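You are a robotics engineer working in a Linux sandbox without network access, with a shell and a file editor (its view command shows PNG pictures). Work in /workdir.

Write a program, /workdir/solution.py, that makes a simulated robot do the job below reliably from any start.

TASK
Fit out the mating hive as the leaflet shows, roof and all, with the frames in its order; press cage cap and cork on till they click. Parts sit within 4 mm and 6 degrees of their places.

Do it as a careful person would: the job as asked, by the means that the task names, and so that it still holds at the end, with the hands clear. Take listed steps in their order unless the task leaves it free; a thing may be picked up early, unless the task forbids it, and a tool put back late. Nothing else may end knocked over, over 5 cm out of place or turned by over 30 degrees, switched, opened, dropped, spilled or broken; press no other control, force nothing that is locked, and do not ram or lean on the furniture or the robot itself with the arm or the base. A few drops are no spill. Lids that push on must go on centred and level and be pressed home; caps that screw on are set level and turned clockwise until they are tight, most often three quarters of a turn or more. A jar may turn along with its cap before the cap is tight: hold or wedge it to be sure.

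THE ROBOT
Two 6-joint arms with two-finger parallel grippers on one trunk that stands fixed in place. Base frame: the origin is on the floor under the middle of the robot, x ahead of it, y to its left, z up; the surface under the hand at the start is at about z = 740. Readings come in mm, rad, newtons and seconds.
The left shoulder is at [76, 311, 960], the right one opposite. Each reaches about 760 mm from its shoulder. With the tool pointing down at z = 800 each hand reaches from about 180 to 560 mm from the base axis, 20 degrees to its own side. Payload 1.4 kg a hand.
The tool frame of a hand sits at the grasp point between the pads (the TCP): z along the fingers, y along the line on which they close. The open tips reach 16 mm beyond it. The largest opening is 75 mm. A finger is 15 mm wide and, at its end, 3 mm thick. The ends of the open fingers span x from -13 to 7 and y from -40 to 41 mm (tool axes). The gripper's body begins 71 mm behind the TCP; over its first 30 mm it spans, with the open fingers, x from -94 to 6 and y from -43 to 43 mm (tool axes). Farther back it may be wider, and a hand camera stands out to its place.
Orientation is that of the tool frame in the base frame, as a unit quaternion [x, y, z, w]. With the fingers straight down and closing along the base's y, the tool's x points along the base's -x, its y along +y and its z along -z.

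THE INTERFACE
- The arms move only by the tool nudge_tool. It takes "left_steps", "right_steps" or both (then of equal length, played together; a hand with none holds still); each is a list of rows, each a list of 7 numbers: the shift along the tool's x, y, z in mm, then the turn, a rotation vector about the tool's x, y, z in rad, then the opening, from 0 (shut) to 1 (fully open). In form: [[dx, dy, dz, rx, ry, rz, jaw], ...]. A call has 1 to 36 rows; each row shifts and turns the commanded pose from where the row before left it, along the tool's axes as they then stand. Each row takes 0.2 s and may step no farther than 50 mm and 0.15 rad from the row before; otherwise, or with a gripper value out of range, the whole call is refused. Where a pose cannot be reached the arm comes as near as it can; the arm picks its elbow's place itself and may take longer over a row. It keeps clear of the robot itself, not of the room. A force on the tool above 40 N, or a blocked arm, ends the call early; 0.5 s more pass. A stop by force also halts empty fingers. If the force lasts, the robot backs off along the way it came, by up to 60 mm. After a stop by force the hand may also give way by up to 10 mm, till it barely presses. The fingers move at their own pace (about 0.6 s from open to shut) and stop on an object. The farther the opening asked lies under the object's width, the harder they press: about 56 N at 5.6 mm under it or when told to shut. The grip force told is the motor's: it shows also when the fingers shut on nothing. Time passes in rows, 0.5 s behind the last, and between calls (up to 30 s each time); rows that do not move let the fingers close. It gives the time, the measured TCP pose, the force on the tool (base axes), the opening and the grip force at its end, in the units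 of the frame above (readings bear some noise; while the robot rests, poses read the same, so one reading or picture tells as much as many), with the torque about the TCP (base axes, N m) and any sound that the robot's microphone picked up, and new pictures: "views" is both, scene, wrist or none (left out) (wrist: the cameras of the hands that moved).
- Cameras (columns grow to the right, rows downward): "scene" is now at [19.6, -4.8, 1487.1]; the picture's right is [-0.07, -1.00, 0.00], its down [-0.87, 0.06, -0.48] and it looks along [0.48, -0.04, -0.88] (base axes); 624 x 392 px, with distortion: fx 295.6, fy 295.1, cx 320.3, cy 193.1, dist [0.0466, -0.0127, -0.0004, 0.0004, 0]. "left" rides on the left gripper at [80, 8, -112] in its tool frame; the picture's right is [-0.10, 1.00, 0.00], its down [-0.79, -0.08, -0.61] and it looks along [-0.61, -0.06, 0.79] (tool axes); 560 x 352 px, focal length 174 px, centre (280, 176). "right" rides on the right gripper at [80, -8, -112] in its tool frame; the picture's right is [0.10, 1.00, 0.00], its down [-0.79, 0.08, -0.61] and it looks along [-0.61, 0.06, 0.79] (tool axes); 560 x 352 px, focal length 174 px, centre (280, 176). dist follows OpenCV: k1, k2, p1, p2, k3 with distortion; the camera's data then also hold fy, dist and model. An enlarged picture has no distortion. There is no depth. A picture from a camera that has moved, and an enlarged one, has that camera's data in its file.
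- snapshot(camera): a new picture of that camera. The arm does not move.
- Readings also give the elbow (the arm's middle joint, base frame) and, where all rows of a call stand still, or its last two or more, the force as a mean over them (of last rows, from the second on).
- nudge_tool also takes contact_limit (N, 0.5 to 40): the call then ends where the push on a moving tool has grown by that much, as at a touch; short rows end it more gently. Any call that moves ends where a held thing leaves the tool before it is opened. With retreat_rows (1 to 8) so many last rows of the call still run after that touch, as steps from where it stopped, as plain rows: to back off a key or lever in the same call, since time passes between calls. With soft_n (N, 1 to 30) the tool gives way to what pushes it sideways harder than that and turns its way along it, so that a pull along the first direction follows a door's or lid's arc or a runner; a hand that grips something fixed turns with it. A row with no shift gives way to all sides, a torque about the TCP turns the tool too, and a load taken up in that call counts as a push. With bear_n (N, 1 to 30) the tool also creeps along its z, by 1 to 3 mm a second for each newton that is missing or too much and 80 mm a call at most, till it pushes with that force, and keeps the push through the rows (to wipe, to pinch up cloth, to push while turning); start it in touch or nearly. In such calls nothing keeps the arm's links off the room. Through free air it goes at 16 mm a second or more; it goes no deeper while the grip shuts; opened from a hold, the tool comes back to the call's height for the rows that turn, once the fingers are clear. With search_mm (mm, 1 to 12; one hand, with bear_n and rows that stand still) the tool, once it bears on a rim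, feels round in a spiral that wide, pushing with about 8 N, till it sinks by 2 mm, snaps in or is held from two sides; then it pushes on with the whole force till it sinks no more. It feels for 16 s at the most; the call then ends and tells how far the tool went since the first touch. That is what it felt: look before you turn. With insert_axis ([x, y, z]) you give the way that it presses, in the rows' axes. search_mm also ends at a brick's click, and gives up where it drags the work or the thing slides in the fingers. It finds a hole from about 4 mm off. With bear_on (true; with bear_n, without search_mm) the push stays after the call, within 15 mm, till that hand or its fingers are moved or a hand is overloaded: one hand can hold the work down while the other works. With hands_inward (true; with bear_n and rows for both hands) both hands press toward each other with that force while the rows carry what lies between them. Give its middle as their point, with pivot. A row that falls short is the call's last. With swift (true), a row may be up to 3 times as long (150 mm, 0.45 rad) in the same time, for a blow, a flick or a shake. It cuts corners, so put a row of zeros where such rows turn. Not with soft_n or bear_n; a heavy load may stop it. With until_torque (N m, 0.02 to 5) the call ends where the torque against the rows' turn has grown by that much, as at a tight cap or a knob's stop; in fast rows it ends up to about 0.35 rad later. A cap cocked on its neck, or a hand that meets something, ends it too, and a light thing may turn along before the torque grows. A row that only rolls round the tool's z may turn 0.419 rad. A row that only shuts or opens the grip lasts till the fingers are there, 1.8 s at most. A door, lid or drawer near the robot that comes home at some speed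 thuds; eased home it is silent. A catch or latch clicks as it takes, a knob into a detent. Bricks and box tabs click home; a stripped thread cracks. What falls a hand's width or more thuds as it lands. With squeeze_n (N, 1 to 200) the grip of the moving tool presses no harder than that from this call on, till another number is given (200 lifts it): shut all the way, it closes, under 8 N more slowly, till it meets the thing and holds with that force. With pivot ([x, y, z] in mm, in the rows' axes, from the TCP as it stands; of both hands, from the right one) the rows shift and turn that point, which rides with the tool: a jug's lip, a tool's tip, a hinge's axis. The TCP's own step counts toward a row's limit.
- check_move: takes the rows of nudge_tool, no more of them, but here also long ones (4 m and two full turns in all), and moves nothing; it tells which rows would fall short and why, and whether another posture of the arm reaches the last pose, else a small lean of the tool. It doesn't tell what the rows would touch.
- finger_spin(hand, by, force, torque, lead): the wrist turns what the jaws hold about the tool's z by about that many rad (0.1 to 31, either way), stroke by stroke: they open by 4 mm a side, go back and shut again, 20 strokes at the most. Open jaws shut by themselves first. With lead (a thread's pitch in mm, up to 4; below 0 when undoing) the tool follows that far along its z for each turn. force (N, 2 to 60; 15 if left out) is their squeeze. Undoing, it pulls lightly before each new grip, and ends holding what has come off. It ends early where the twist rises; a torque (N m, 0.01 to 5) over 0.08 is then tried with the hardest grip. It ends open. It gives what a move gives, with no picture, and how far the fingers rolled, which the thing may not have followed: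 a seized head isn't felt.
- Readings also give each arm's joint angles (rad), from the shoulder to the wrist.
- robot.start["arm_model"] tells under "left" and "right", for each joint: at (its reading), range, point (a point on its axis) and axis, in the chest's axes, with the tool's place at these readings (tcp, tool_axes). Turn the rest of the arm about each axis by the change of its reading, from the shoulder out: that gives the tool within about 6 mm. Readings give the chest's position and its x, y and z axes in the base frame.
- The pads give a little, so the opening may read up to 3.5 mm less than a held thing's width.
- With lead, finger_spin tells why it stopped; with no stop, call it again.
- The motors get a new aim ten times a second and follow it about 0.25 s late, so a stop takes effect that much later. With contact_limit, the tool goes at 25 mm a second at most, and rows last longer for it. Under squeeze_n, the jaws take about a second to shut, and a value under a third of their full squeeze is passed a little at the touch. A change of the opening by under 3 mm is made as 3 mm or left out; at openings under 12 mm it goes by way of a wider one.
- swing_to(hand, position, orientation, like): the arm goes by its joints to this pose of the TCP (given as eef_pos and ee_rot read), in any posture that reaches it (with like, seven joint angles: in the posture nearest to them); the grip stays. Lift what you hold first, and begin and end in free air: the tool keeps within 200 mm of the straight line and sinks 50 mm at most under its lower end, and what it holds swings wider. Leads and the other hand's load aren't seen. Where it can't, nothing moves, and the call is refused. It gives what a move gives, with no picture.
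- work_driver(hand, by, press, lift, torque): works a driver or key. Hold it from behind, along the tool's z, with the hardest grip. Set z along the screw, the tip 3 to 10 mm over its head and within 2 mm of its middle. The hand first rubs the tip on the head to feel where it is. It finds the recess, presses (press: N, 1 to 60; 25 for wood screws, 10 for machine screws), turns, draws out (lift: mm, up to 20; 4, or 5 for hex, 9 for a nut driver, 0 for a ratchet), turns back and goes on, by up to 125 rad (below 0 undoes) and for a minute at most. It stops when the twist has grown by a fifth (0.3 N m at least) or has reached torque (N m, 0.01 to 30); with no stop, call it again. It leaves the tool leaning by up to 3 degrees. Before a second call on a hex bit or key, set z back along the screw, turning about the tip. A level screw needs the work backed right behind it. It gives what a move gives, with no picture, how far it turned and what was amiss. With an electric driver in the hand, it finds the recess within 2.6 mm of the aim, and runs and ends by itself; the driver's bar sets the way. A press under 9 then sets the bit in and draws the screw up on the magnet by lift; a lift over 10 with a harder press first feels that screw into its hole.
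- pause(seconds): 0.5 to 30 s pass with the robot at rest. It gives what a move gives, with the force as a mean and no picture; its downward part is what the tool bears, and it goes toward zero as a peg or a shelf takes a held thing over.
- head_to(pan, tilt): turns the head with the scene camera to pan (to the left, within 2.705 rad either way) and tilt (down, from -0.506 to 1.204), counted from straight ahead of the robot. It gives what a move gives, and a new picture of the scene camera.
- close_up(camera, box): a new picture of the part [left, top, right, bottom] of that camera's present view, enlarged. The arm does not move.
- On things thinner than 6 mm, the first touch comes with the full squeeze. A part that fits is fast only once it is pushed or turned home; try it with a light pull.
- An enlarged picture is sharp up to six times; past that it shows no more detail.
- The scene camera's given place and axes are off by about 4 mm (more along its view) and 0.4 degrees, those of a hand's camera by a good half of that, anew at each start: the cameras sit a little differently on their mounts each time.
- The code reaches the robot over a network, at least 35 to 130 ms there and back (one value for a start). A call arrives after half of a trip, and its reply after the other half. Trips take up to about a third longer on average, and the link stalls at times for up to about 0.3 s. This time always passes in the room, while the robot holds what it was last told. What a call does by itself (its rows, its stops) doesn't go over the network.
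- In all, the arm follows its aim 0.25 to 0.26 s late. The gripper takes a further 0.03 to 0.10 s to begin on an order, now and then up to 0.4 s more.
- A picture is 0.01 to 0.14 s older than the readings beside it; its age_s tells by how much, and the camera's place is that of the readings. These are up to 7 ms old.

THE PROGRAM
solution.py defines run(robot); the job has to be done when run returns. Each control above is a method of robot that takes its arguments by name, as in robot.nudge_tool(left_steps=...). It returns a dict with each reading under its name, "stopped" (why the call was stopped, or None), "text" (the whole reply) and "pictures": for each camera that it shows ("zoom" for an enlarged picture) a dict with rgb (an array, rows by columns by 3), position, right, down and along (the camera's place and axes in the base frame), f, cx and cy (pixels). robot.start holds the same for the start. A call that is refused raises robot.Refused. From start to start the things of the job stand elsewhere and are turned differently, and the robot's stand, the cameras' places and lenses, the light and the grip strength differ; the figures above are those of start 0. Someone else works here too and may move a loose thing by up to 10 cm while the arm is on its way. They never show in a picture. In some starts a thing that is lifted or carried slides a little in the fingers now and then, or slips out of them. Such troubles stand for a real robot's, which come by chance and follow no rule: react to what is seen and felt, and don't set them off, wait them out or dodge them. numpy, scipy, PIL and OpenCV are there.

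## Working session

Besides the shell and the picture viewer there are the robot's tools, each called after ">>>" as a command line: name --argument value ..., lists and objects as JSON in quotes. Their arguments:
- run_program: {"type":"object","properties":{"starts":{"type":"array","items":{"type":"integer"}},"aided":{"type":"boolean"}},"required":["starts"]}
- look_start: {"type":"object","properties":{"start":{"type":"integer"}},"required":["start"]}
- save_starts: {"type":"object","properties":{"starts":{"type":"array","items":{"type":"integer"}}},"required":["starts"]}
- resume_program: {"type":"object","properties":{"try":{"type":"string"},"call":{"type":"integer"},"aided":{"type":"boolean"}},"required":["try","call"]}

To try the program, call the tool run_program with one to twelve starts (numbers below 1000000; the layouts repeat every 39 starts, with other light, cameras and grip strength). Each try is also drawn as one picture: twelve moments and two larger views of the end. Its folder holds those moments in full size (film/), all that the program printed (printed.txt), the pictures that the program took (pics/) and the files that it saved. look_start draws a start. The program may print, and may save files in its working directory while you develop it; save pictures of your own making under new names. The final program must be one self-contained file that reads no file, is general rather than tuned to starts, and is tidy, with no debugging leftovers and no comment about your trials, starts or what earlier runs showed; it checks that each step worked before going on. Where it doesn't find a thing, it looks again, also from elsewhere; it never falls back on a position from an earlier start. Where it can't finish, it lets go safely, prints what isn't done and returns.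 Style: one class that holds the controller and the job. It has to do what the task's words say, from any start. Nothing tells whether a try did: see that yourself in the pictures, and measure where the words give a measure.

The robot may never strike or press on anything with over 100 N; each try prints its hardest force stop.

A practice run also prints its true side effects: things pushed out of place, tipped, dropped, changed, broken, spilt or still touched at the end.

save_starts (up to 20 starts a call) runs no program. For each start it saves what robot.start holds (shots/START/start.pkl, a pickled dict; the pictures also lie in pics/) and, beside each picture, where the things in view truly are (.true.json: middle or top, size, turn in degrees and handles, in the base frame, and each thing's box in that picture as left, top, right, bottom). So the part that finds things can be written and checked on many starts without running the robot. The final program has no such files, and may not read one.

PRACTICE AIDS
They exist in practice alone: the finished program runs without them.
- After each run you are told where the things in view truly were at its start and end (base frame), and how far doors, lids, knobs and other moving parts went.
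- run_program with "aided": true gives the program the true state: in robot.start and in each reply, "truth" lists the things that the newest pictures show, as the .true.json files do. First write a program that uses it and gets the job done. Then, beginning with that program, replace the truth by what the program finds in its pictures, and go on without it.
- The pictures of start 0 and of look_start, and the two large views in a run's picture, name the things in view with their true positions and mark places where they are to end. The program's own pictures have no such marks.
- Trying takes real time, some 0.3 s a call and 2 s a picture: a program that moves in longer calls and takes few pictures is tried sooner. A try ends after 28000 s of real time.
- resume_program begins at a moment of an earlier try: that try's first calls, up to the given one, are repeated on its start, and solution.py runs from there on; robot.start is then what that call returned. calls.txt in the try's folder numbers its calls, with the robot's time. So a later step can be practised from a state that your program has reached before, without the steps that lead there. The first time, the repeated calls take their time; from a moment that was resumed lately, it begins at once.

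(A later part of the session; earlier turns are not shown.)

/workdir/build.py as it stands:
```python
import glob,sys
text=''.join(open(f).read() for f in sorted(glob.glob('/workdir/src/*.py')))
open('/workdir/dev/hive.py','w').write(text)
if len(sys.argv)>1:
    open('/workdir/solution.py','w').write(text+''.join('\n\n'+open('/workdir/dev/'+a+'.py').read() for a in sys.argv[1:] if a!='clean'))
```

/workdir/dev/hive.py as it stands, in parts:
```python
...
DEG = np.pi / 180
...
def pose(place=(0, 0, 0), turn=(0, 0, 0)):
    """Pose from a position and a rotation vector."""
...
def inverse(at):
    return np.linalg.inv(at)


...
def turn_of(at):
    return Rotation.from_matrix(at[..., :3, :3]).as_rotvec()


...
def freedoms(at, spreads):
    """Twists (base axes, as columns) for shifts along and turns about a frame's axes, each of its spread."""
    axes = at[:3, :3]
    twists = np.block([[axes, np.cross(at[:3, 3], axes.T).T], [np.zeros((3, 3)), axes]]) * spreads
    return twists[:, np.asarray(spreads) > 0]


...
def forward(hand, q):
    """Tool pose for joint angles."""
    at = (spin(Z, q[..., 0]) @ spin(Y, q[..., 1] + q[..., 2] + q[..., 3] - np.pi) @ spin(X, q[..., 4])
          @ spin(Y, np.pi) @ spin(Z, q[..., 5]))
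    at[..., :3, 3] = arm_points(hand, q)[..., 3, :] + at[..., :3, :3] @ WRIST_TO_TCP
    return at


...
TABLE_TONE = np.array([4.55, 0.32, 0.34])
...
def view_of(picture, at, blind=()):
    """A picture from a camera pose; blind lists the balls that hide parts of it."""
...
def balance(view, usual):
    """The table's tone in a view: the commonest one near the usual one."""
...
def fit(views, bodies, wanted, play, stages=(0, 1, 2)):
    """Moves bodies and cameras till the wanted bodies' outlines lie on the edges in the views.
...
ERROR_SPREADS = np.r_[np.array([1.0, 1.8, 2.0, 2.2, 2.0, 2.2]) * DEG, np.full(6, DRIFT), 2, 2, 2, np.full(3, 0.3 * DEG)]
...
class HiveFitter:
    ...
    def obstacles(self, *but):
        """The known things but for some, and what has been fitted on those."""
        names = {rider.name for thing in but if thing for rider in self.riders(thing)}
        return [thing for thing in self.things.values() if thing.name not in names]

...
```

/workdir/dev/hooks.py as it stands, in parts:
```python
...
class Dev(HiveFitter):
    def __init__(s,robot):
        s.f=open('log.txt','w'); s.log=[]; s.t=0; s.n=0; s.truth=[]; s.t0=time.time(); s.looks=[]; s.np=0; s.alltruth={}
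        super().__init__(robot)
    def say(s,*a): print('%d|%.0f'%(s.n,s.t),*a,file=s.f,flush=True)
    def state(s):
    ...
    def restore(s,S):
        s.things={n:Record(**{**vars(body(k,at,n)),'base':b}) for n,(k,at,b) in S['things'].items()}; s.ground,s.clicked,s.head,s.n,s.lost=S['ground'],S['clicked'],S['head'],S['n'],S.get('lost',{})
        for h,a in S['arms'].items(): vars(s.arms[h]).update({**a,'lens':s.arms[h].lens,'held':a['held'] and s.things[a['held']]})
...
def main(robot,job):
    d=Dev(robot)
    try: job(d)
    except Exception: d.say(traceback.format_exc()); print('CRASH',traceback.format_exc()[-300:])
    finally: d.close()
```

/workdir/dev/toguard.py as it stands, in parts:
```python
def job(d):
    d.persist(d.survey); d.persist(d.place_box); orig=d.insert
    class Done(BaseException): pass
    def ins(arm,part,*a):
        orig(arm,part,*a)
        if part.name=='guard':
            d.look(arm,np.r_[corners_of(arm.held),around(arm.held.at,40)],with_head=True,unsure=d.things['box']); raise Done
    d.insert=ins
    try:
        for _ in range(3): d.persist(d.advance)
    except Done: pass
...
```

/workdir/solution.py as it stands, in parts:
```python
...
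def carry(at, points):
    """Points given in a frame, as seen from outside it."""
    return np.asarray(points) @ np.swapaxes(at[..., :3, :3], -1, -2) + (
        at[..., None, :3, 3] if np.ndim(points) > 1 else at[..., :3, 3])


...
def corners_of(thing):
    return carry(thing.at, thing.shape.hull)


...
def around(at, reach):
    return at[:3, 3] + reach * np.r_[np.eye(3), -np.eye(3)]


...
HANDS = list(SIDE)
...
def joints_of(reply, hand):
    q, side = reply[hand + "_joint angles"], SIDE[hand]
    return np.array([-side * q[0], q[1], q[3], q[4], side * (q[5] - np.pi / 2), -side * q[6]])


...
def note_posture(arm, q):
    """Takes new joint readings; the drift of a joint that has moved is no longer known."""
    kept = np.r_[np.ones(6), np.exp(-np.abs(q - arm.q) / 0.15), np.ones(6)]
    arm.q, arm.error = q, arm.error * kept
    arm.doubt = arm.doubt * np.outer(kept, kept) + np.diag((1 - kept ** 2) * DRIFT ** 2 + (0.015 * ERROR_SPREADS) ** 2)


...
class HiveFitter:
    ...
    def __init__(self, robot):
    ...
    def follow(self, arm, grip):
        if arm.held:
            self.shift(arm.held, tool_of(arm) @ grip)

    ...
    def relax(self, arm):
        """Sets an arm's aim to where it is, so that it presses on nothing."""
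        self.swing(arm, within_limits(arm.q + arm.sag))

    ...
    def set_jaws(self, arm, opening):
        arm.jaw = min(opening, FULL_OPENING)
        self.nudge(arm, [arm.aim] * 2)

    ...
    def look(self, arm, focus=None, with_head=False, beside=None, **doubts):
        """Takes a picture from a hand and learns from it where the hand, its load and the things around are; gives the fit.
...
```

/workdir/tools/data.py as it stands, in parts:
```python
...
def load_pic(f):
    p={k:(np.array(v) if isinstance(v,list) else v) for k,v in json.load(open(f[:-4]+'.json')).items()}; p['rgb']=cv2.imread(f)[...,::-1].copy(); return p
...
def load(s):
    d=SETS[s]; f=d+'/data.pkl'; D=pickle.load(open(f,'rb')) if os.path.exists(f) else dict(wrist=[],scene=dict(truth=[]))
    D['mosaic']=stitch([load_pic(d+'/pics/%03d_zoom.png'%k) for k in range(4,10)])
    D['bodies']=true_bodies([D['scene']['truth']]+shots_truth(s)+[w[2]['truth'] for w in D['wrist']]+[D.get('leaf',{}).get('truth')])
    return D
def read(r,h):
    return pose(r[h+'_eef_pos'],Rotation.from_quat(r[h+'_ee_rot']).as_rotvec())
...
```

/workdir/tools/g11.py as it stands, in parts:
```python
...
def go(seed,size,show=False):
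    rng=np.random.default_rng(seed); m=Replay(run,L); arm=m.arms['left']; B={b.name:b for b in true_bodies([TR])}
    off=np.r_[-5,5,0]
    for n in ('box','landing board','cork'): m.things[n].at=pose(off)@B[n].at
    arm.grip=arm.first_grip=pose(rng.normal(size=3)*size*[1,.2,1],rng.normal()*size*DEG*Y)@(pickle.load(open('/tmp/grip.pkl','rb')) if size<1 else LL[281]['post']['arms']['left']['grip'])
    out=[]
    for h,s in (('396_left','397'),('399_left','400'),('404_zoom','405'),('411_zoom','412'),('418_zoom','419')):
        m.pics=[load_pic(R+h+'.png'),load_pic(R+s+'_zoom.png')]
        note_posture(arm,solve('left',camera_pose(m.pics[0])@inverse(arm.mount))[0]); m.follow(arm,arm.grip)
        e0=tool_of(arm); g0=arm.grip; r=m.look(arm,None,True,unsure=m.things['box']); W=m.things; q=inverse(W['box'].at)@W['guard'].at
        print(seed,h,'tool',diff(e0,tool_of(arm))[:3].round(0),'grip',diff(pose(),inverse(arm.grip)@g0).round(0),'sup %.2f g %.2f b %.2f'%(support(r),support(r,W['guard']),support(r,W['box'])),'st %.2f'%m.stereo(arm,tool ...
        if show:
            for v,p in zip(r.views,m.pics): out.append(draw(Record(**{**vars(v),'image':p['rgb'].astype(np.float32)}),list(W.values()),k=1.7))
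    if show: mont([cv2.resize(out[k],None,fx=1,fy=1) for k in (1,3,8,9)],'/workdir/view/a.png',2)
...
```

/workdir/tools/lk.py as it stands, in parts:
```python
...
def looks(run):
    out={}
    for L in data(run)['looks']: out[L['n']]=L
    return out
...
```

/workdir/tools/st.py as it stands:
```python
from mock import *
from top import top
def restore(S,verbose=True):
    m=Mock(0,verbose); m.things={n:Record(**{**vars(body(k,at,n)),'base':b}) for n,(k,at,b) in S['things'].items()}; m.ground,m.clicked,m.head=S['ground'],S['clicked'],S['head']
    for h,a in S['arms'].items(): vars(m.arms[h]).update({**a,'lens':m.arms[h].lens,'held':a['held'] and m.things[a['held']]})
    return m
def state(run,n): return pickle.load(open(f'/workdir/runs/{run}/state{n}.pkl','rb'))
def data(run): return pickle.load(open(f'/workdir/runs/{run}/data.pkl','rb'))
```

View /workdir/view/a.png

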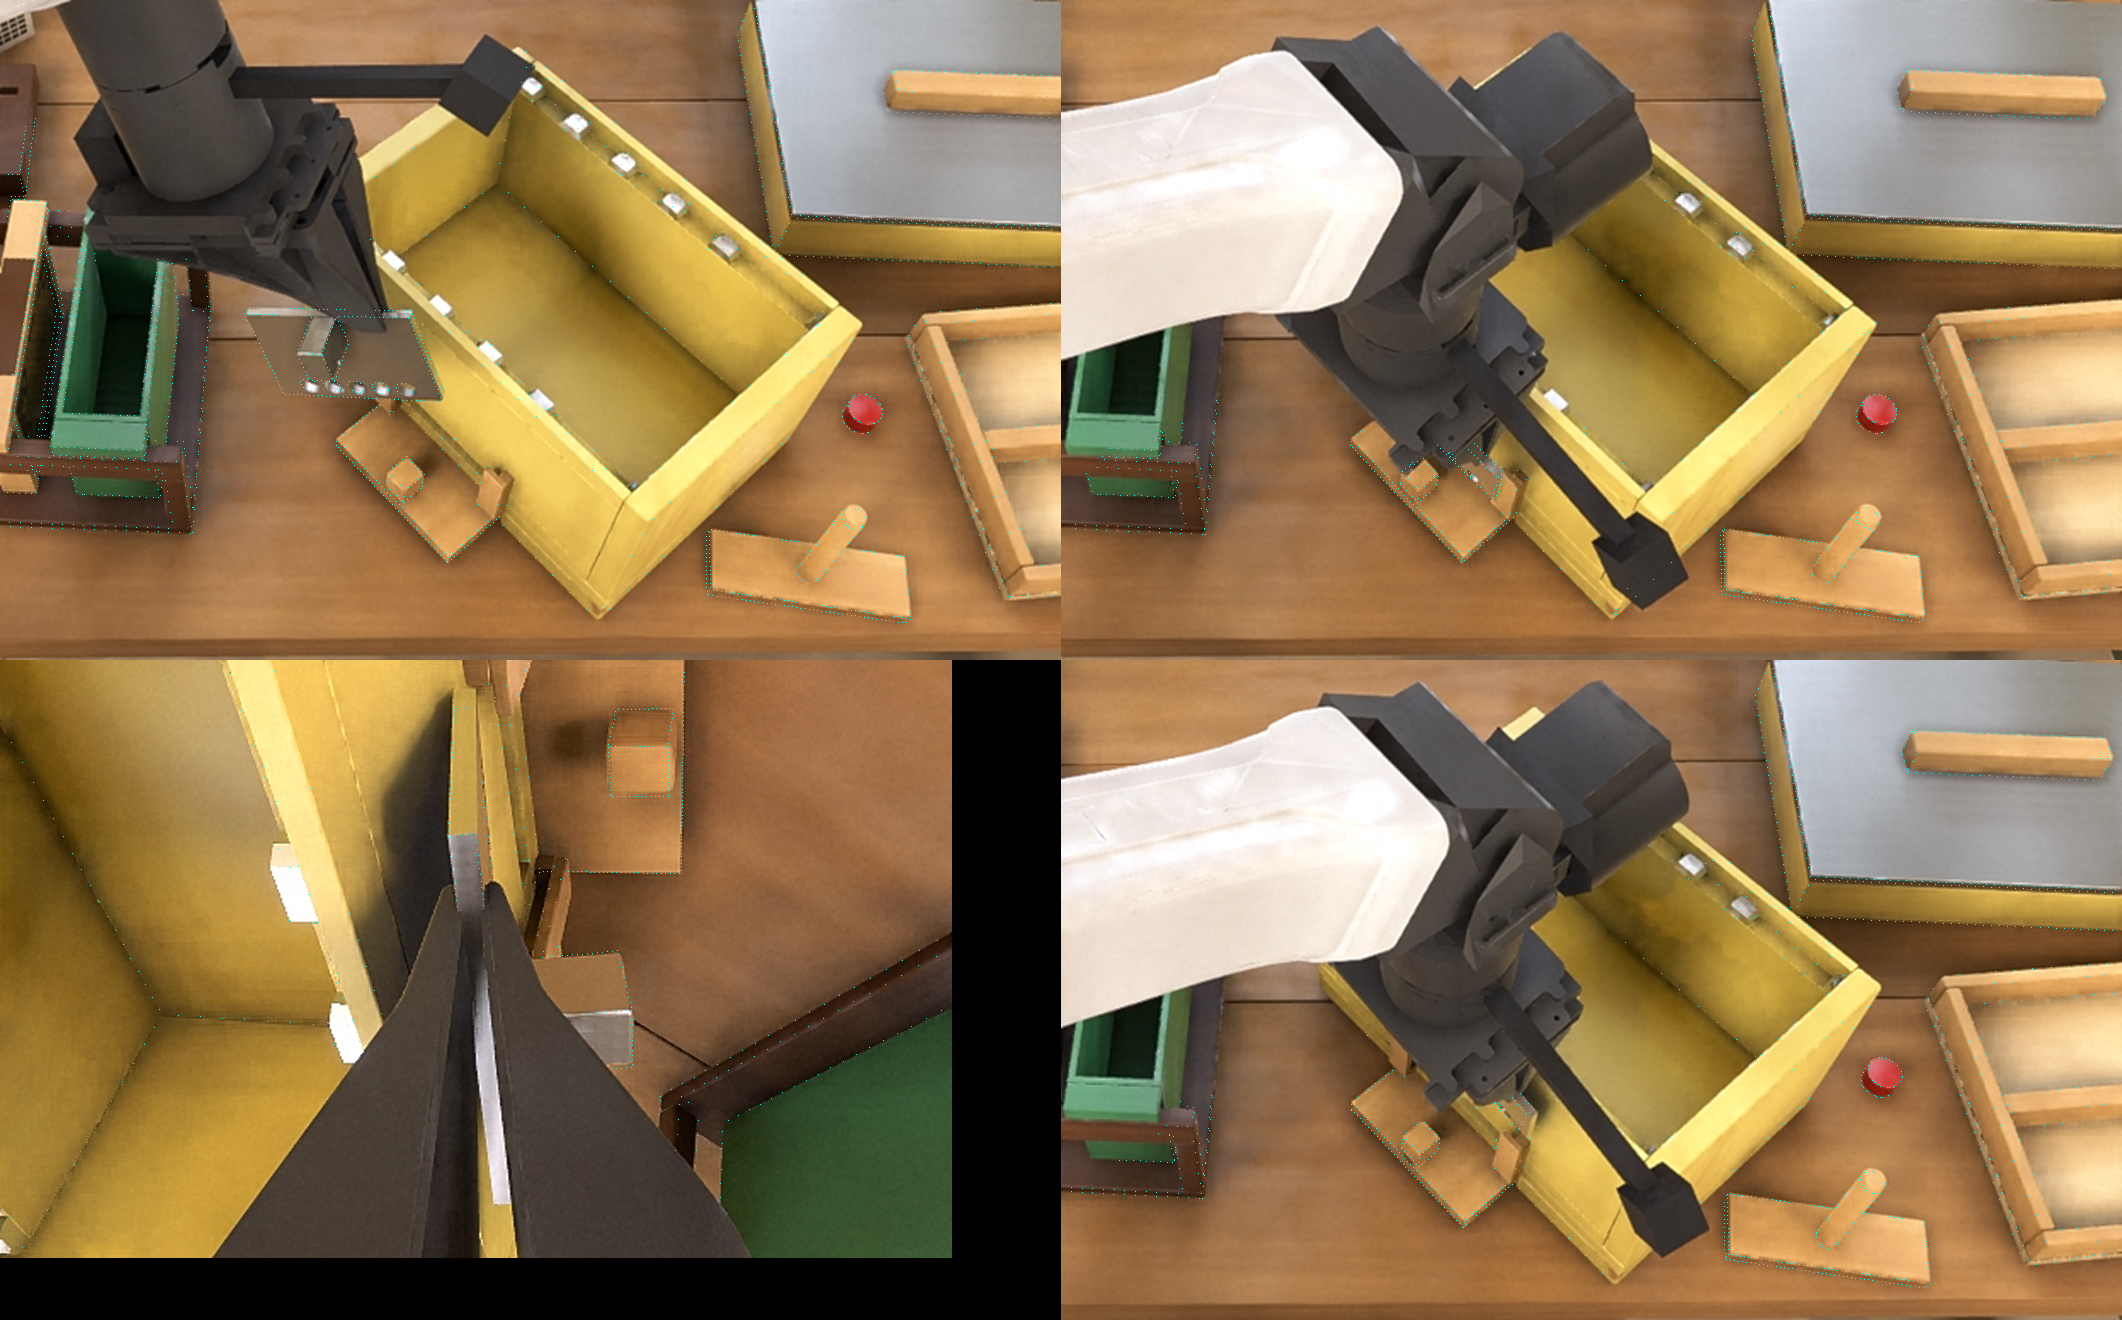

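```bash
cd /workdir/tools; export OMP_NUM_THREADS=1; python3 - <<'EOF'
s=open('g11.py').read()
s=s.replace("""    off=np.r_[-5,5,0]
    for n in ('box','landing board','cork'): m.things[n].at=pose(off)@B[n].at
""","""    B['second brood frame']=B.pop('brood frame 2')
    for n in m.things:
        if n in B and n!='guard': m.things[n].at=B[n].at
    p=load_pic(R+'397_zoom.png'); v=view_of(p,m.head.at); v.table=balance(v,TABLE_TONE); O=m.obstacles(arm.held)
    fit([v],O,[m.things[n] for n in ('box','float','roof','crown board','rack','landing board')],[([v],freedoms(v.at,[6,6,4,.3*DEG,.3*DEG,.3*DEG]))]); m.head=Record(**{**vars(m.head),'at':v.at})
    arm.doubt=arm.doubt+np.diag((0.2*ERROR_SPREADS)**2)
""")
open('g11.py','w').write(s)
EOF
python3 g11.py 0 1 0.1 | cut -c1-200;  python3 g11.py 0 2 2  | cut -c1-200
```

```text
0 396_left tool [-8. -6. -1.] grip [ 2. -3.  2. -1. -1. -1.] sup 0.57 g 0.50 b 0.58 st 0.59 [ -7.  -60.  129.8] [ -2. -24.  32.] GRIP [17.8 -3.4 63.5] 0.0
0 399_left tool [-4. -5. -3.] grip [ 1.  0. -0.  1. -1. -0.] sup 0.60 g 0.38 b 0.54 st 0.11 [  8.5 -27.3  60.8] [12.  8.  2.] GRIP [17.2 -4.2 63.3] 1.2
0 404_zoom tool [-1.  0. -0.] grip [-3.  0.  1.  0.  3.  1.] sup 0.58 g 0.56 b 0.52 st 0.06 [-0.  -0.  -1.4] [ 6. 14. -3.] GRIP [17.5 -3.8 63. ] -1.9
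0 411_zoom tool [-3. -3. -1.] grip [ 2.  0. -0.  0. -1. -1.] sup 0.58 g 0.52 b 0.52 st 0.11 [-1.3 -0.4 -0.8] [13.  7. -3.] GRIP [17.5 -4.  63.3] -0.5
0 418_zoom tool [ 1.  1. -0.] grip [ 3. -0. -1. -0. -2. -0.] sup 0.59 g 0.56 b 0.53 st 0.09 [-3.8 -0.6  0.6] [13. 10. -1.] GRIP [17.6 -4.  63.3] 1.8

0 396_left tool [-8. -6. -1.] grip [ -6.  -2.  -6.   0. -11.   0.] sup 0.57 g 0.50 b 0.58 st 0.59 [ -7.4 -60.  129.2] [ -2. -24.  32.] GRIP [18.1 -3.7 64.3] 0.1
0 399_left tool [-4. -5. -3.] grip [ 1.  0. -1.  1. -1. -0.] sup 0.60 g 0.37 b 0.55 st 0.10 [  8.3 -27.1  60.3] [12.  8.  2.] GRIP [17.7 -4.3 63.8] 0.9
0 404_zoom tool [-0.  0. -1.] grip [-5.  1.  1.  0.  6.  1.] sup 0.58 g 0.51 b 0.52 st 0.07 [ 0.7 -0.2 -3. ] [ 6. 11. -2.] GRIP [19.6 -3.8 63. ] -5.3
0 411_zoom tool [-3. -3. -1.] grip [ 4. -0. -0.  0. -5. -0.] sup 0.58 g 0.51 b 0.51 st 0.11 [-2.1 -0.2 -1.5] [13.  7. -3.] GRIP [18. -4. 64.] -0.7
0 418_zoom tool [ 1.  1. -0.] grip [ 3. -0. -1. -0. -2. -0.] sup 0.59 g 0.53 b 0.52 st 0.09 [-4.3 -0.4 -0.1] [13.  9. -1.] GRIP [18.2 -4.1 63.9] 1.5

1 396_left tool [-8. -6. -1.] grip [-9. -2. -4.  0. -9. -0.] sup 0.57 g 0.51 b 0.58 st 0.59 [ -7.4 -60.  129.2] [ -2. -24.  32.] GRIP [18.1 -3.7 64.2] 0.1
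1 399_left tool [-4. -5. -3.] grip [ 0.  0. -1.  1. -1. -0.] sup 0.60 g 0.37 b 0.55 st 0.11 [  8.4 -27.1  60.3] [12.  8.  2.] GRIP [17.7 -4.3 63.7] 0.9
1 404_zoom tool [-0.  0. -1.] grip [-5.  1.  1.  0.  6.  1.] sup 0.58 g 0.52 b 0.52 st 0.07 [ 0.8 -0.1 -3. ] [ 6. 11. -2.] GRIP [19.5 -3.8 62.9] -5.3
1 411_zoom tool [-3. -3. -1.] grip [ 4.  0. -0.  0. -5. -0.] sup 0.58 g 0.51 b 0.52 st 0.11 [-1.8 -0.2 -1.5] [13.  7. -3.] GRIP [17.9 -4.1 63.8] -0.7
1 418_zoom tool [ 1.  1. -0.] grip [ 3. -0. -1. -0. -2. -0.] sup 0.59 g 0.54 b 0.52 st 0.09 [-4.2 -0.4  0.1] [13. 10. -1.] GRIP [18.  -4.1 63.9] 1.7
```

```bash
cd /workdir/tools; export OMP_NUM_THREADS=1; python3 lk.py 1.6 038_start234:537,554; python3 - <<'EOF'
from lk import *
D=data('038_start234'); LL=looks('038_start234'); S=LL[537]['post']; A=S['arms']['right']; box=S['things']['box'][1]
off=A['error'][:6]+A['error'][6:12]
for n,c,arms,t in D['log']:
    if 537<=n<=553:
        a=arms['right']; r=inverse(box)@forward('right',a[1]+off)@A['grip']; print(n,c,(r[:3,3]-[0,-81,26]).round(1),(turn_of(r)/DEG).round(1),a[2],a[6])
for n in (537,554): print([t for t in LL[n]['truth'] if t['name'] in('hive box','mouse guard')])
EOF
```

```text
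537 close_up [-2.5  0.3 44.6] [13.   8.6  1.5] 3.1 None
538 nudge_tool [-3.  -0.3 45.6] [12.8  8.7  0.8] 3.1 [-4.8, -6.4, -4.2]
539 nudge_tool [-1.7  1.  46. ] [12.8  8.7 -0.5] 3.1 [6.6, -0.9, -3.1]
540 nudge_tool [-2.6  0.6 46.8] [13.1  8.8  0.3] 3.1 [4.3, 0.1, -1.9]
541 nudge_tool [-3.3  0.1 46.7] [13.1  9.   0.3] 3.1 [0.1, -1.9, -4.7]
542 nudge_tool [-3.6  0.9 48.4] [13.4  9.4 -0.9] 3.1 [0.0, -2.3, -5.1]
543 nudge_tool [-3.1  1.1 34.1] [13.3  7.2 -0.8] 3.1 [14.0, 4.6, 0.1]
544 nudge_tool [-0.1  1.7 38.7] [14.1  0.6 -0.9] 3.1 [11.7, 3.4, 2.2]
545 nudge_tool [-0.4  2.4 39.1] [13.2 -0.1 -0.7] 3.1 [5.7, 0.0, 3.7]
546 nudge_tool [-0.9  3.1 38.3] [13.4  0.  -0.5] 3.1 [0.4, -1.1, 4.4]
547 nudge_tool [-0.3  2.6 37.4] [13.5  0.  -0.4] 3.1 [-8.1, -6.0, 5.9]
548 nudge_tool [-0.3  2.3 35.3] [14.1  0.6 -0.6] 3.1 [-8.3, -5.7, 6.7]
549 nudge_tool [ 2.8  2.8 30.6] [14.1  0.5 -0.7] 3.1 [-6.9, -6.3, 9.6]
550 swing_to [ 2.8  2.7 32.9] [14.2  0.5 -0.8] 3.1 [0.8, -0.6, 0.4]
551 nudge_tool [ 2.4  2.3 32.9] [14.1  0.6 -0.8] 13.3 [-0.1, 0.3, 0.0]
552 nudge_tool [  0.  -12.1  82.9] [13.9  1.1 -0.4] 13.3 [-0.3, 1.2, -3.9]
553 close_up [  0.  -12.1  82.9] [13.9  1.1 -0.4] 13.3 None
[{'name': 'hive box', 'centre': [392.0, 44.0, 807.0], 'size': [238.0, 169.0, 135.0], 'yaw': 3.0, 'tilt': 0, 'foot_top_z': [740.0, 875.0]}, {'name': 'mouse guard', 'centre': [399.0, -52.0, 832.0], 'size': [80.0, 26.0, 56.0], 'yaw': 6.0, 'tilt': 17, 'foot_top_z': [795.0, 869.0]}]
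[{'name': 'hive box', 'centre': [392.0, 44.0, 807.0], 'size': [238.0, 169.0, 135.0], 'yaw': 3.0, 'tilt': 0, 'foot_top_z': [740.0, 875.0]}, {'name': 'mouse guard', 'centre': [395.0, -169.0, 753.0], 'size': [80.0, 26.0, 56.0], 'yaw': 1.0, 'tilt': 90, 'foot_top_z': [740.0, 766.0]}]
```

View /tmp/m.png

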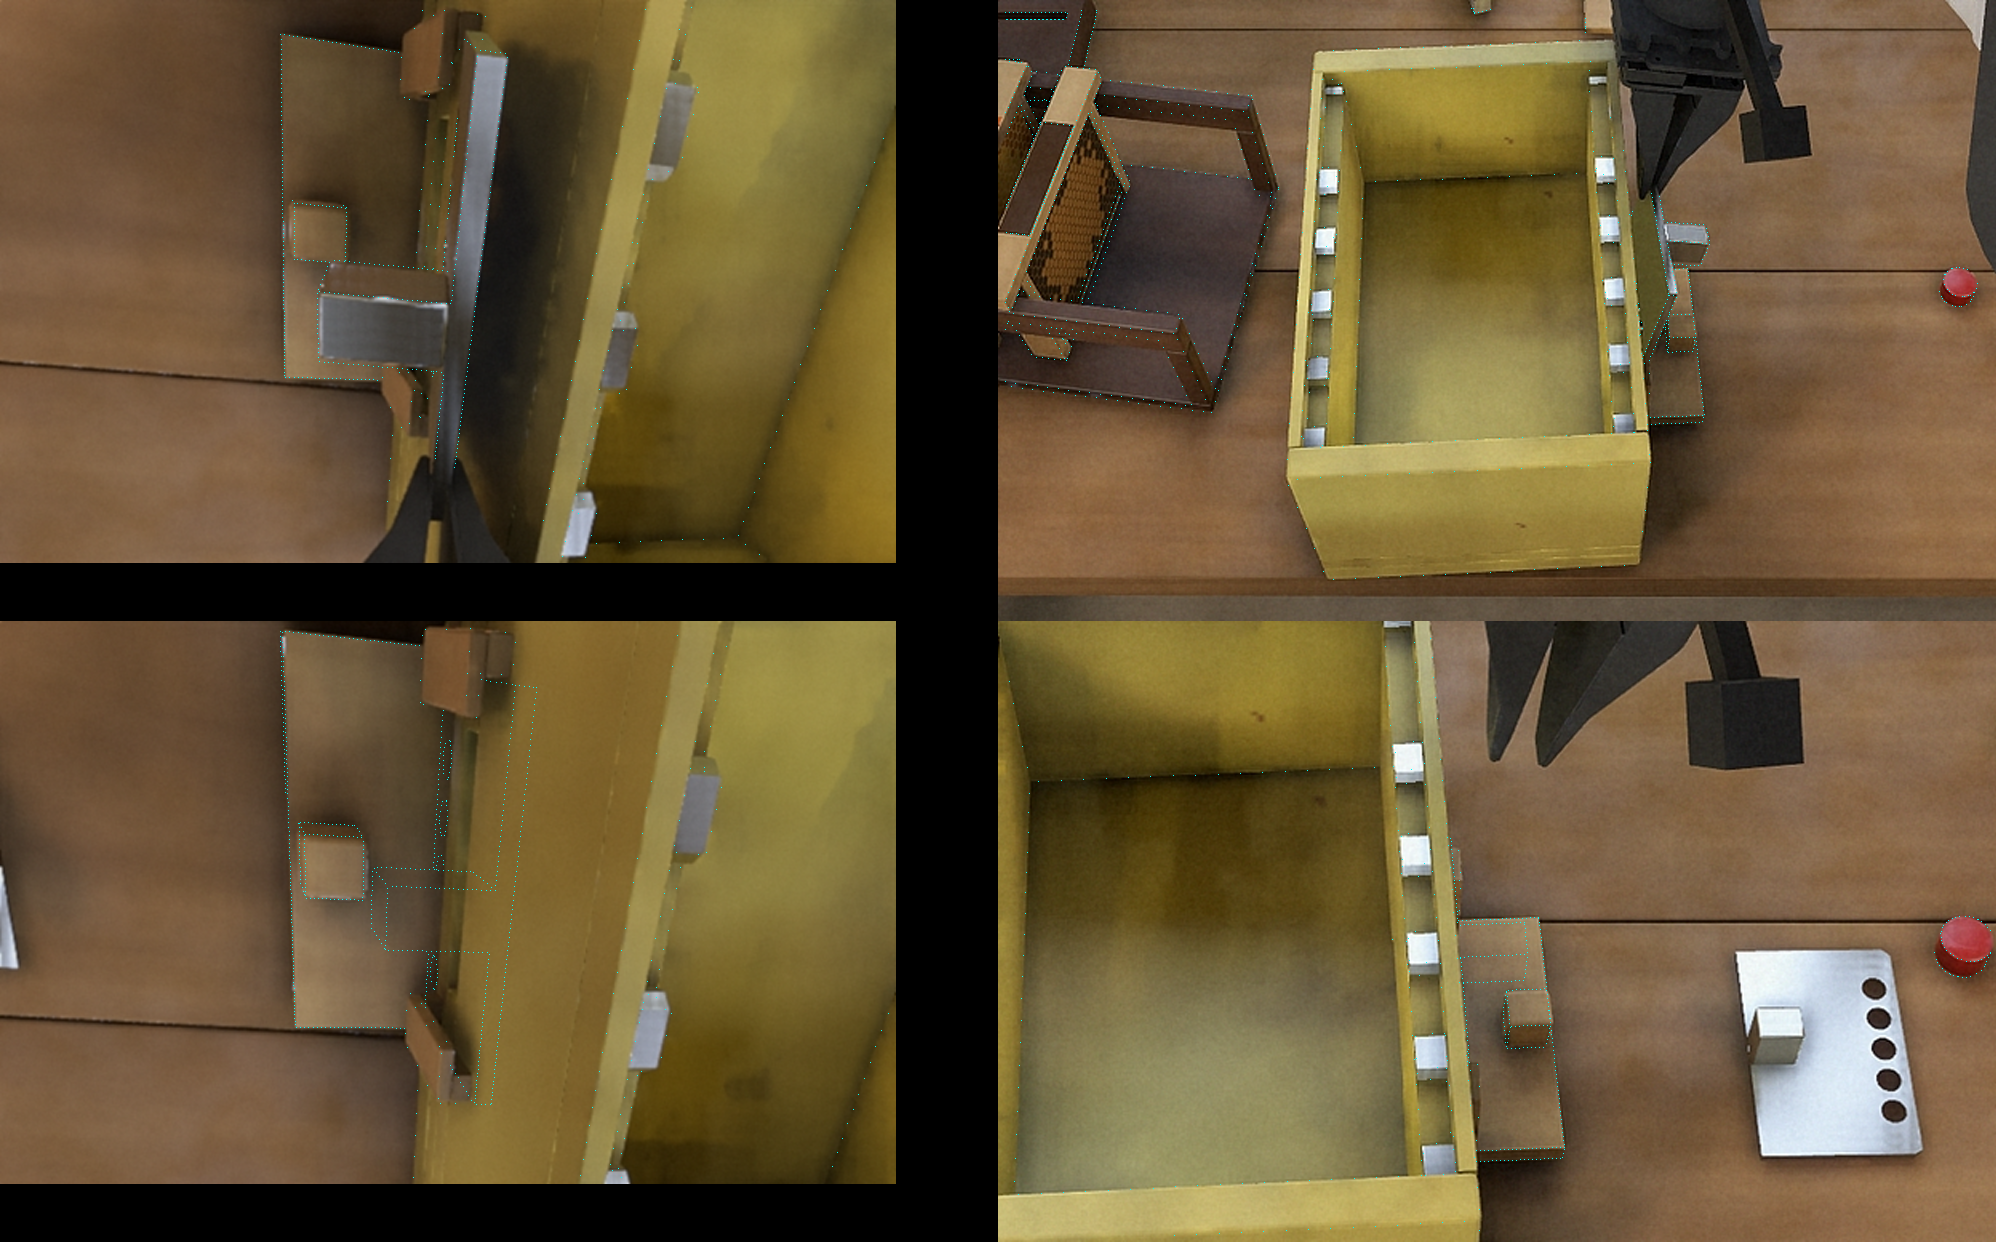

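```bash
cd /workdir; python3 - <<'EOF'
import sys; sys.path[:0]=['/workdir/tools']
from lk import *
L=looks('038_start234')[537]; pickle.dump(L['post'],open('/workdir/dev/resume_state.pkl','wb'))
EOF
cat > dev/probe.py <<'EOF'
def job(d):
    S=pickle.load(open('/workdir/dev/resume_state.pkl','rb')) if False else STATE
    d.restore(S); arm=d.arms['right']
    note_posture(arm,joints_of(d.robot.start,'right')); d.follow(arm,arm.grip); box=d.things['box']
    def tell():
        r=inverse(box.at)@d.things['guard'].at; print('est',r[:3,3]-[0,-81,26],turn_of(r)/DEG,carry(r,[(-40,-4,0),(40,-4,0)]).ravel(),[t for t in d.truth if t['name'] in('hive box','mouse guard')][:2])
    tell(); d.look(arm,np.r_[corners_of(arm.held),around(arm.held.at,40)],with_head=True,unsure=box); tell()
    d.relax(arm); g=arm.held; arm.held=None; d.set_jaws(arm,13); d.look(arm,np.r_[corners_of(g),around(g.at,40)],with_head=True,unsure=g,loose=True); tell()
def run(robot): main(robot,job)
EOF
python3 build.py hooks probe; python3 - <<'EOF'
import base64,zlib
b=base64.b85encode(zlib.compress(open('/workdir/dev/resume_state.pkl','rb').read())).decode()
s=open('/workdir/solution.py').read()
s=s.replace("def job(d):","import base64,zlib\nSTATE=pickle.loads(zlib.decompress(base64.b85decode(%r)))\ndef job(d):"%b)
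s=s.replace("        super().__init__(robot)\n","        robot.start.setdefault('pictures',{})\n        for h in HANDS: robot.start['pictures'][h]=robot.snapshot(camera=h)['pictures'][h]\n        super().__init__(robot)\n")
s=s.replace("S=pickle.load(open('/workdir/dev/resume_state.pkl','rb')) if False else STATE","S=STATE")
open('/workdir/solution.py','w').write(s); print(len(b))
EOF
python3 -c "import solution"
```

```text
17034
```

>>> resume_program --try "038_start234" --call 549 --aided true

```text
start 234: the program ran to its end; ended at 1116 s after 8 calls; force stops 0; side effects: none; picture: runs/042_start234/film.png
truly, at the start (base frame, mm): hive box middle [496.0, 12.0, 807.0], turned -83.0 degrees; landing board middle [617.0, 245.0, 753.0], turned 170.0 degrees; mouse guard middle [760.0, 351.0, 745.0], turned -179.0 degrees; foundation frame middle [457.0, 357.0, 797.0], turned -97.0 degrees; brood frame middle [447.0, 278.0, 797.0], turned -97.0 degrees; brood frame middle [462.0, 397.0, 797.0], turned -97.0 degrees; honey frame middle [452.0, 317.0, 797.0], turned -97.0 degrees; frame feeder middle [321.0, 204.0, 787.0], turned 1.0 degrees; crown board middle [378.0, -388.0, 755.0], turned -86.0 degrees; queen cage middle [659.0, 61.0, 776.0], turned 108.0 degrees; hive roof middle [653.0, -393.0, 773.0], turned -35.0 degrees; cage cap middle [436.0, -223.0, 746.0], turned 62.0 degrees; feed cork middle [345.0, -88.0, 752.0], turned -13.0 degrees; frame rack middle [451.0, 307.0, 787.0], turned -97.0 degrees; parts block middle [600.0, 360.0, 752.0], turned -90.0 degrees
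truly, at the end (base frame, mm): hive box middle [392.0, 44.0, 807.0], turned 3.0 degrees; landing board middle [397.0, -31.0, 759.0], turned 3.0 degrees; mouse guard middle [337.0, -179.0, 753.0], turned -32.0 degrees; foundation frame middle [457.0, 357.0, 797.0], turned -97.0 degrees; brood frame middle [447.0, 278.0, 797.0], turned -97.0 degrees; brood frame middle [462.0, 394.0, 797.0], turned -99.0 degrees; honey frame middle [452.0, 317.0, 797.0], turned -97.0 degrees; frame feeder middle [424.0, 527.0, 787.0], turned -150.0 degrees; feeder float middle [642.0, -63.0, 782.0], turned -1.0 degrees; crown board middle [378.0, -388.0, 755.0], turned -86.0 degrees; queen cage middle [659.0, 61.0, 776.0], turned 108.0 degrees; hive roof middle [628.0, -492.0, 773.0], turned -1.0 degrees; cage cap middle [436.0, -223.0, 746.0], turned 62.0 degrees; feed cork middle [509.0, -279.0, 752.0], turned 116.0 degrees; frame rack middle [451.0, 307.0, 787.0], turned -97.0 degrees; leaflet middle [834.0, 16.0, 873.0], turned -84.0 degrees
est [ 2.3  2.8 30.6] [14.2  0.5 -0.6] [-37.8 -81.7  56.   42.2 -82.4  55.2] []
est [-7.2  0.5 34.3] [14.   6.6 -0.7] [-47.1 -84.4  64.   32.4 -84.2  54.8] [{'name': 'hive box', 'centre': [392.0, 44.0, 807.0], 'size': [238.0, 169.0, 135.0], 'yaw': 3.0, 'tilt': 0, 'foot_top_z': [740.0, 875.0]}, {'name': 'mouse guard', 'centre': [393.0, -50.0, 822.0], 'size': [80.0, 26.0, 56.0], 'yaw': 3.0, 'tilt': 16, 'foot_top_z': [787.0, 857.0]}]
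est [-7.7 -2.6 20.4] [14.   0.5  0.1] [-47.7 -87.5  45.7  32.3 -87.3  45.1] [{'name': 'hive box', 'centre': [392.0, 44.0, 807.0], 'size': [238.0, 169.0, 135.0], 'yaw': 3.0, 'tilt': 0, 'foot_top_z': [740.0, 875.0]}, {'name': 'mouse guard', 'centre': [337.0, -179.0, 753.0], 'size': [80.0, 26.0, 56.0], 'yaw': -32.0, 'tilt': 90, 'foot_top_z': [740.0, 766.0]}]
```

```bash
cd /workdir && python3 build.py clean && wc -l solution.py && ls src && ls runs 2>/dev/null | tail -5; ls
```

```text
3107 solution.py
10_geometry.py
20_arm.py
30_shapes.py
35_steps.py
40_fit.py
50_find.py
60_plan.py
62_slide.py
68_control.py
70_robot.py
72_look.py
73_survey.py
75_handle.py
77_slide.py
78_job.py
79_run.py
041_start130
041_start169
041_start208
041_start247
042_start234
build.py
dev
pics
runs
shots
solution.py
src
start0
tools
view
```

```bash
cd /workdir && cat src/75_handle.py
```

```text
    # ------------------------------------------------------------ taking and putting

    def reach_in(self, arm, goal, weights):
        """Brings the open fingers straight to a pose, or back where they meet something; tells whether they got there."""
        self.settle(arm, goal @ BACKING[2], 8 * Z, weights, 1.6, 4)
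        for back in (22, 11, 0):
            target = goal @ pose(-back * Z)
            self.glide(arm, [target], 6, no_loads)
            if (inverse(target) @ tool_of(arm))[2, 3] < -7:
                self.relax(arm)
                self.glide(arm, [tool_of(arm) @ pose((back - 26) * Z)], 6, no_loads)
                return False
            if back > 20:
                self.settle(arm, target, 8 * Z, weights, 2, 2)
        return True

    def pinch(self, thing, move):
        """Brings the fingers round a thing and shuts them."""
        arm, self.at_hand = self.arms[move.hand], (grasps_of(thing.kind), move.tool)
        self.travel(arm, thing.at @ move.tool @ BACKING[-1], move.openings[0])
        self.sight(arm, thing)
        weights = miss_weights((thing.at @ move.tool)[:3, 2], 0.7, 25)
        self.glide(arm, [thing.at @ move.tool @ BACKING[2]])
        self.settle(arm, thing.at @ move.tool @ BACKING[2], 8 * Z, weights, 2.5, 2)
        for _ in range(3):
            self.sight(arm, thing, focus=around(thing.at @ move.tool, 45))
            goal = thing.at @ move.tool
            if self.reach_in(arm, roomiest(goal, arm.hand, arm.jaw, self.obstacles()), weights):
                break
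        else:
            raise RuntimeError(f"the fingers meet something by the {thing.name}")
        self.settle(arm, goal, 8 * Z, weights, 1.6, 3)
        self.set_jaws(arm, 0)
        if abs(arm.opening - move.width + 1) > min(3.5, move.width / 2 + 0.5):
            raise RuntimeError(f"the {thing.name} isn't between the fingers")
        return arm

    def take(self, thing, move):
        """Grasps a thing and lifts it clear."""
        arm = self.pinch(thing, move)
        off = inverse(tool_of(arm)) @ thing.at @ move.tool
        thing.base = None
        arm.held, arm.width, arm.origin, arm.way_out = thing, arm.opening, move, []
        arm.grip = arm.first_grip = pose(off[:3, 3] * [1, 0, 1], turn_of(off) * Y) @ inverse(move.tool)
        if len(move.leave) > 1:
            arm.sag = arm.sag + give(arm.hand, arm.q, wrench_at(middle_of(thing), WEIGHTS.get(thing.kind, 0) * Z))
            self.glide(arm, pose(move.leave[1:, :3, 3] - move.leave[0, :3, 3]) @ tool_of(arm))
        return arm

    def let_go(self, arm, opening):
        """Opens the fingers and draws them back."""
        self.relax(arm)
        arm.held = None
        self.set_jaws(arm, opening)
        arm.sag, arm.jump = np.zeros(6), JUMP
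        back = tool_of(arm) @ BACKING
        balls = carry_balls(back, hand_balls(arm.hand, arm.opening))
        margins = np.min([gaps(balls, self.obstacles(), 2.0).min(1), off_robot(balls) - 8, over_table(balls)], axis=0)
        free = np.minimum.accumulate((solve(arm.hand, back)[1] > -0.03) & (margins > margins[0] - 3))
        if free[1]:
            self.glide(arm, back[free][1:], leeway=ROUGHLY)

    def feed(self, arm, at, point, lag=5.5):
        """Brings the held thing to a pose, in short strides at first; gives how far a point of it has stayed behind."""
        goal, point = at @ inverse(arm.grip), carry(arm.grip, point)
        way = carry(goal, point) - carry(tool_of(arm), point)
        length, weights = np.linalg.norm(way), miss_weights(Z, 1, max(np.linalg.norm(arm.held.shape.half), 40))

        def behind(target):
            return (carry(target, point) - carry(tool_of(arm), point)) @ unit(way)

        for done in [*(done for done in (3, 6, 9, 12) if done < length - 2), length]:
            target = pose((done - length) * unit(way)) @ goal
            if behind(target) > 14:
                self.glide(arm, [pose(-4 * unit(way)) @ target], 8, no_loads)
            for _ in range(2 * int(behind(target) < 16)):
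                self.nudge(arm, np.linspace(arm.aim, correction(arm, target, point, weights).aim, 3)[1:])
                if behind(target) < lag - 1.3:
                    break
            else:
                break
        return behind(goal)

    def press(self, arm, force, till_click):
        """Pushes with the fingers, harder and harder up to a force; not if they slide on what they hold."""
        start, postures, height = arm.aim, arm.q + offsets_of(arm), tool_of(arm)[2, 3]
        for newtons in np.arange(np.linalg.norm(force), 0, -6)[::-1]:
            if till_click and (clicked(self.heard) or arm.held and height - tool_of(arm)[2, 3] > 6):
                break
            aim = start + give(arm.hand, postures, wrench_at(tool_of(arm)[:3, 3], newtons * unit(force)))
            try:
                self.nudge(arm, [(arm.aim + aim) / 2, aim, aim])
            except RuntimeError:
                break

    def note_click(self, part):
        """Tells whether a part that has to click home has just done so, and keeps that in mind."""
        heard = part.push == CLICKING_PUSH and clicked(self.heard)
        if heard:
            self.clicked.add(part.name)
        return heard

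    def click_home(self, arm, part):
        """Presses on the top of a part that hasn't clicked yet, with the shut fingers."""
        if not self.note_click(part):
            self.set_jaws(arm, 0)
            tool, base = tool_of(arm), self.things[part.base]
            tip = np.array([np.clip(-45 * tool[2, 0], -4.5, 4.5), 0, 15.5])
            for height in (25, 12, 9):
                top = carry(base.at @ part.seat, 2 * SHAPES[part.kind].middle)
                goal = pose(top + height * Z - carry(tool, tip)) @ tool
                self.glide(arm, [goal], 8)
                self.settle(arm, goal, tip, miss_weights(Z, 0.5, 10), 1.5, 3)
                if height > 10:
                    self.look(arm, unsure=base)
            self.glide(arm, [pose(-9 * Z) @ goal], 4, no_loads)
            self.press(arm, -36 * Z, True)
            self.note_click(part)
            self.relax(arm)
            self.glide(arm, [pose(30 * Z) @ goal], leeway=ROUGHLY)
        if not self.note_click(part):
            raise RuntimeError(f"the {part.name} doesn't click")

    def set_down(self, arm, way, opening):
        """Puts the held thing on the table, or back where it was."""
        thing = arm.held
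        self.travel(arm, way[-1] @ inverse(arm.grip))
        for attempt in range(3):
            if attempt:
                self.relax(arm)
                self.glide(arm, [way[-1] @ inverse(arm.grip)], 8, no_loads, ROUGHLY)
            self.look(arm, with_head=bool(attempt))
            self.settle(arm, way[-1] @ inverse(arm.grip), carry(arm.grip, thing.shape.middle), miss_weights(Z, 0.3, 60), 2.5, 3)
            if self.feed(arm, pose(-2.5 * Z) @ way[0], thing.shape.middle) < 11:
                break
        self.let_go(arm, opening)
        thing.at = pose((middle_of(thing) - carry(way[0], thing.shape.middle)) * [1, 1, 0]) @ way[0]
        self.sight(arm, thing)

    def line_up(self, arm, target, at, point, weights, within):
        """Looks and corrects till a point of the held thing stays where a pose in a target's axes wants it.

        Gives how well the last look bore the held thing out.
        """
        for turn in range(4):
            goal, tip = target.at @ at @ inverse(arm.grip), carry(arm.grip, point)
            if turn and correction(arm, goal, tip, weights).miss < 1.3 * within:
                break
            self.settle(arm, goal, tip, weights, within if turn else 2.5)
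            if turn < 3:
                focus = np.r_[corners_of(arm.held), around(arm.held.at @ pose(point), 40)]
                shown = support(self.look(arm, focus, with_head=True, unsure=target), arm.held)
        return shown

    def insert(self, arm, part, way, gates, engaged):
        """Brings the held part in along its way (in its base's axes); where it catches, it is drawn back and aimed anew."""
        thing, base, radius = arm.held, self.things[part.base], np.linalg.norm(arm.held.shape.half[:2])
        outward = base.at[:3, :3] @ part.outward
        sideways = unit(np.cross(base.at[:3, :3].T @ tool_of(arm)[:3, :3] @ CAMERA_SIGHT, part.outward))
        dithers = pose(DITHERS @ [np.cross(part.outward, sideways), sideways])
        weights, home = miss_weights(outward, 0.4, max(radius, 15)), np.allclose(way[0, :3, 3], part.seat[:3, 3], atol=1)
        self.heard, arm.way_out = "", base.at @ way
        for gate in sorted(gates, reverse=True):
            point, beyond = gates[gate], max([other for other in gates if other < gate], default=0)
            target = self.things[part.guide] if part.guide and beyond else base
            marks = way if target is base else inverse(SEATS[target.name]) @ way
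            for attempt, dither in enumerate(dithers):
                if attempt:
                    depth = (carry(target.at @ marks[gate], point) - carry(thing.at, point)) @ outward
                    self.relax(arm)
                    self.glide(arm, [pose(depth * outward) @ tool_of(arm)], 8, no_loads)
                elif engaged:
                    squared = base.at @ way[0]
                    squared[:3, 3] += carry(thing.at, point) - carry(squared, point)
                    self.glide(arm, [squared @ inverse(arm.grip)], 4, no_loads)
                elif gate == max(gates):
                    self.glide(arm, [target.at @ marks[gate] @ inverse(arm.grip)], 8, no_loads)
                if attempt or not engaged:
                    within = 1.5 if radius > 120 or beyond and not is_small(thing) else 1.0
                    if self.line_up(arm, target, dither @ marks[gate], point, weights, within) < 0.2 and gate < max(gates):
                        raise RuntimeError(f"the {thing.name} has turned in the fingers")
                    if gate > beyond + 1:
                        self.glide(arm, target.at @ dither @ marks[gate - 1:beyond:-1] @ inverse(arm.grip), 3, no_loads)
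                end = marks[beyond] if beyond else pose(-1.5 * part.outward) @ dither @ marks[0]
                if self.feed(arm, target.at @ end, point, part.lag) < max(part.lag, home * (not beyond) * part.depth / 4):
                    break
            else:
                raise RuntimeError(f"the {thing.name} doesn't go in")
        if home:
            self.press(arm, -part.push * outward, part.push == CLICKING_PUSH)
            self.note_click(part)
        if part.centred:
            self.line_up(arm, base, way[0], 0 * Z, miss_weights(Z, 0, radius), 1.2)
```

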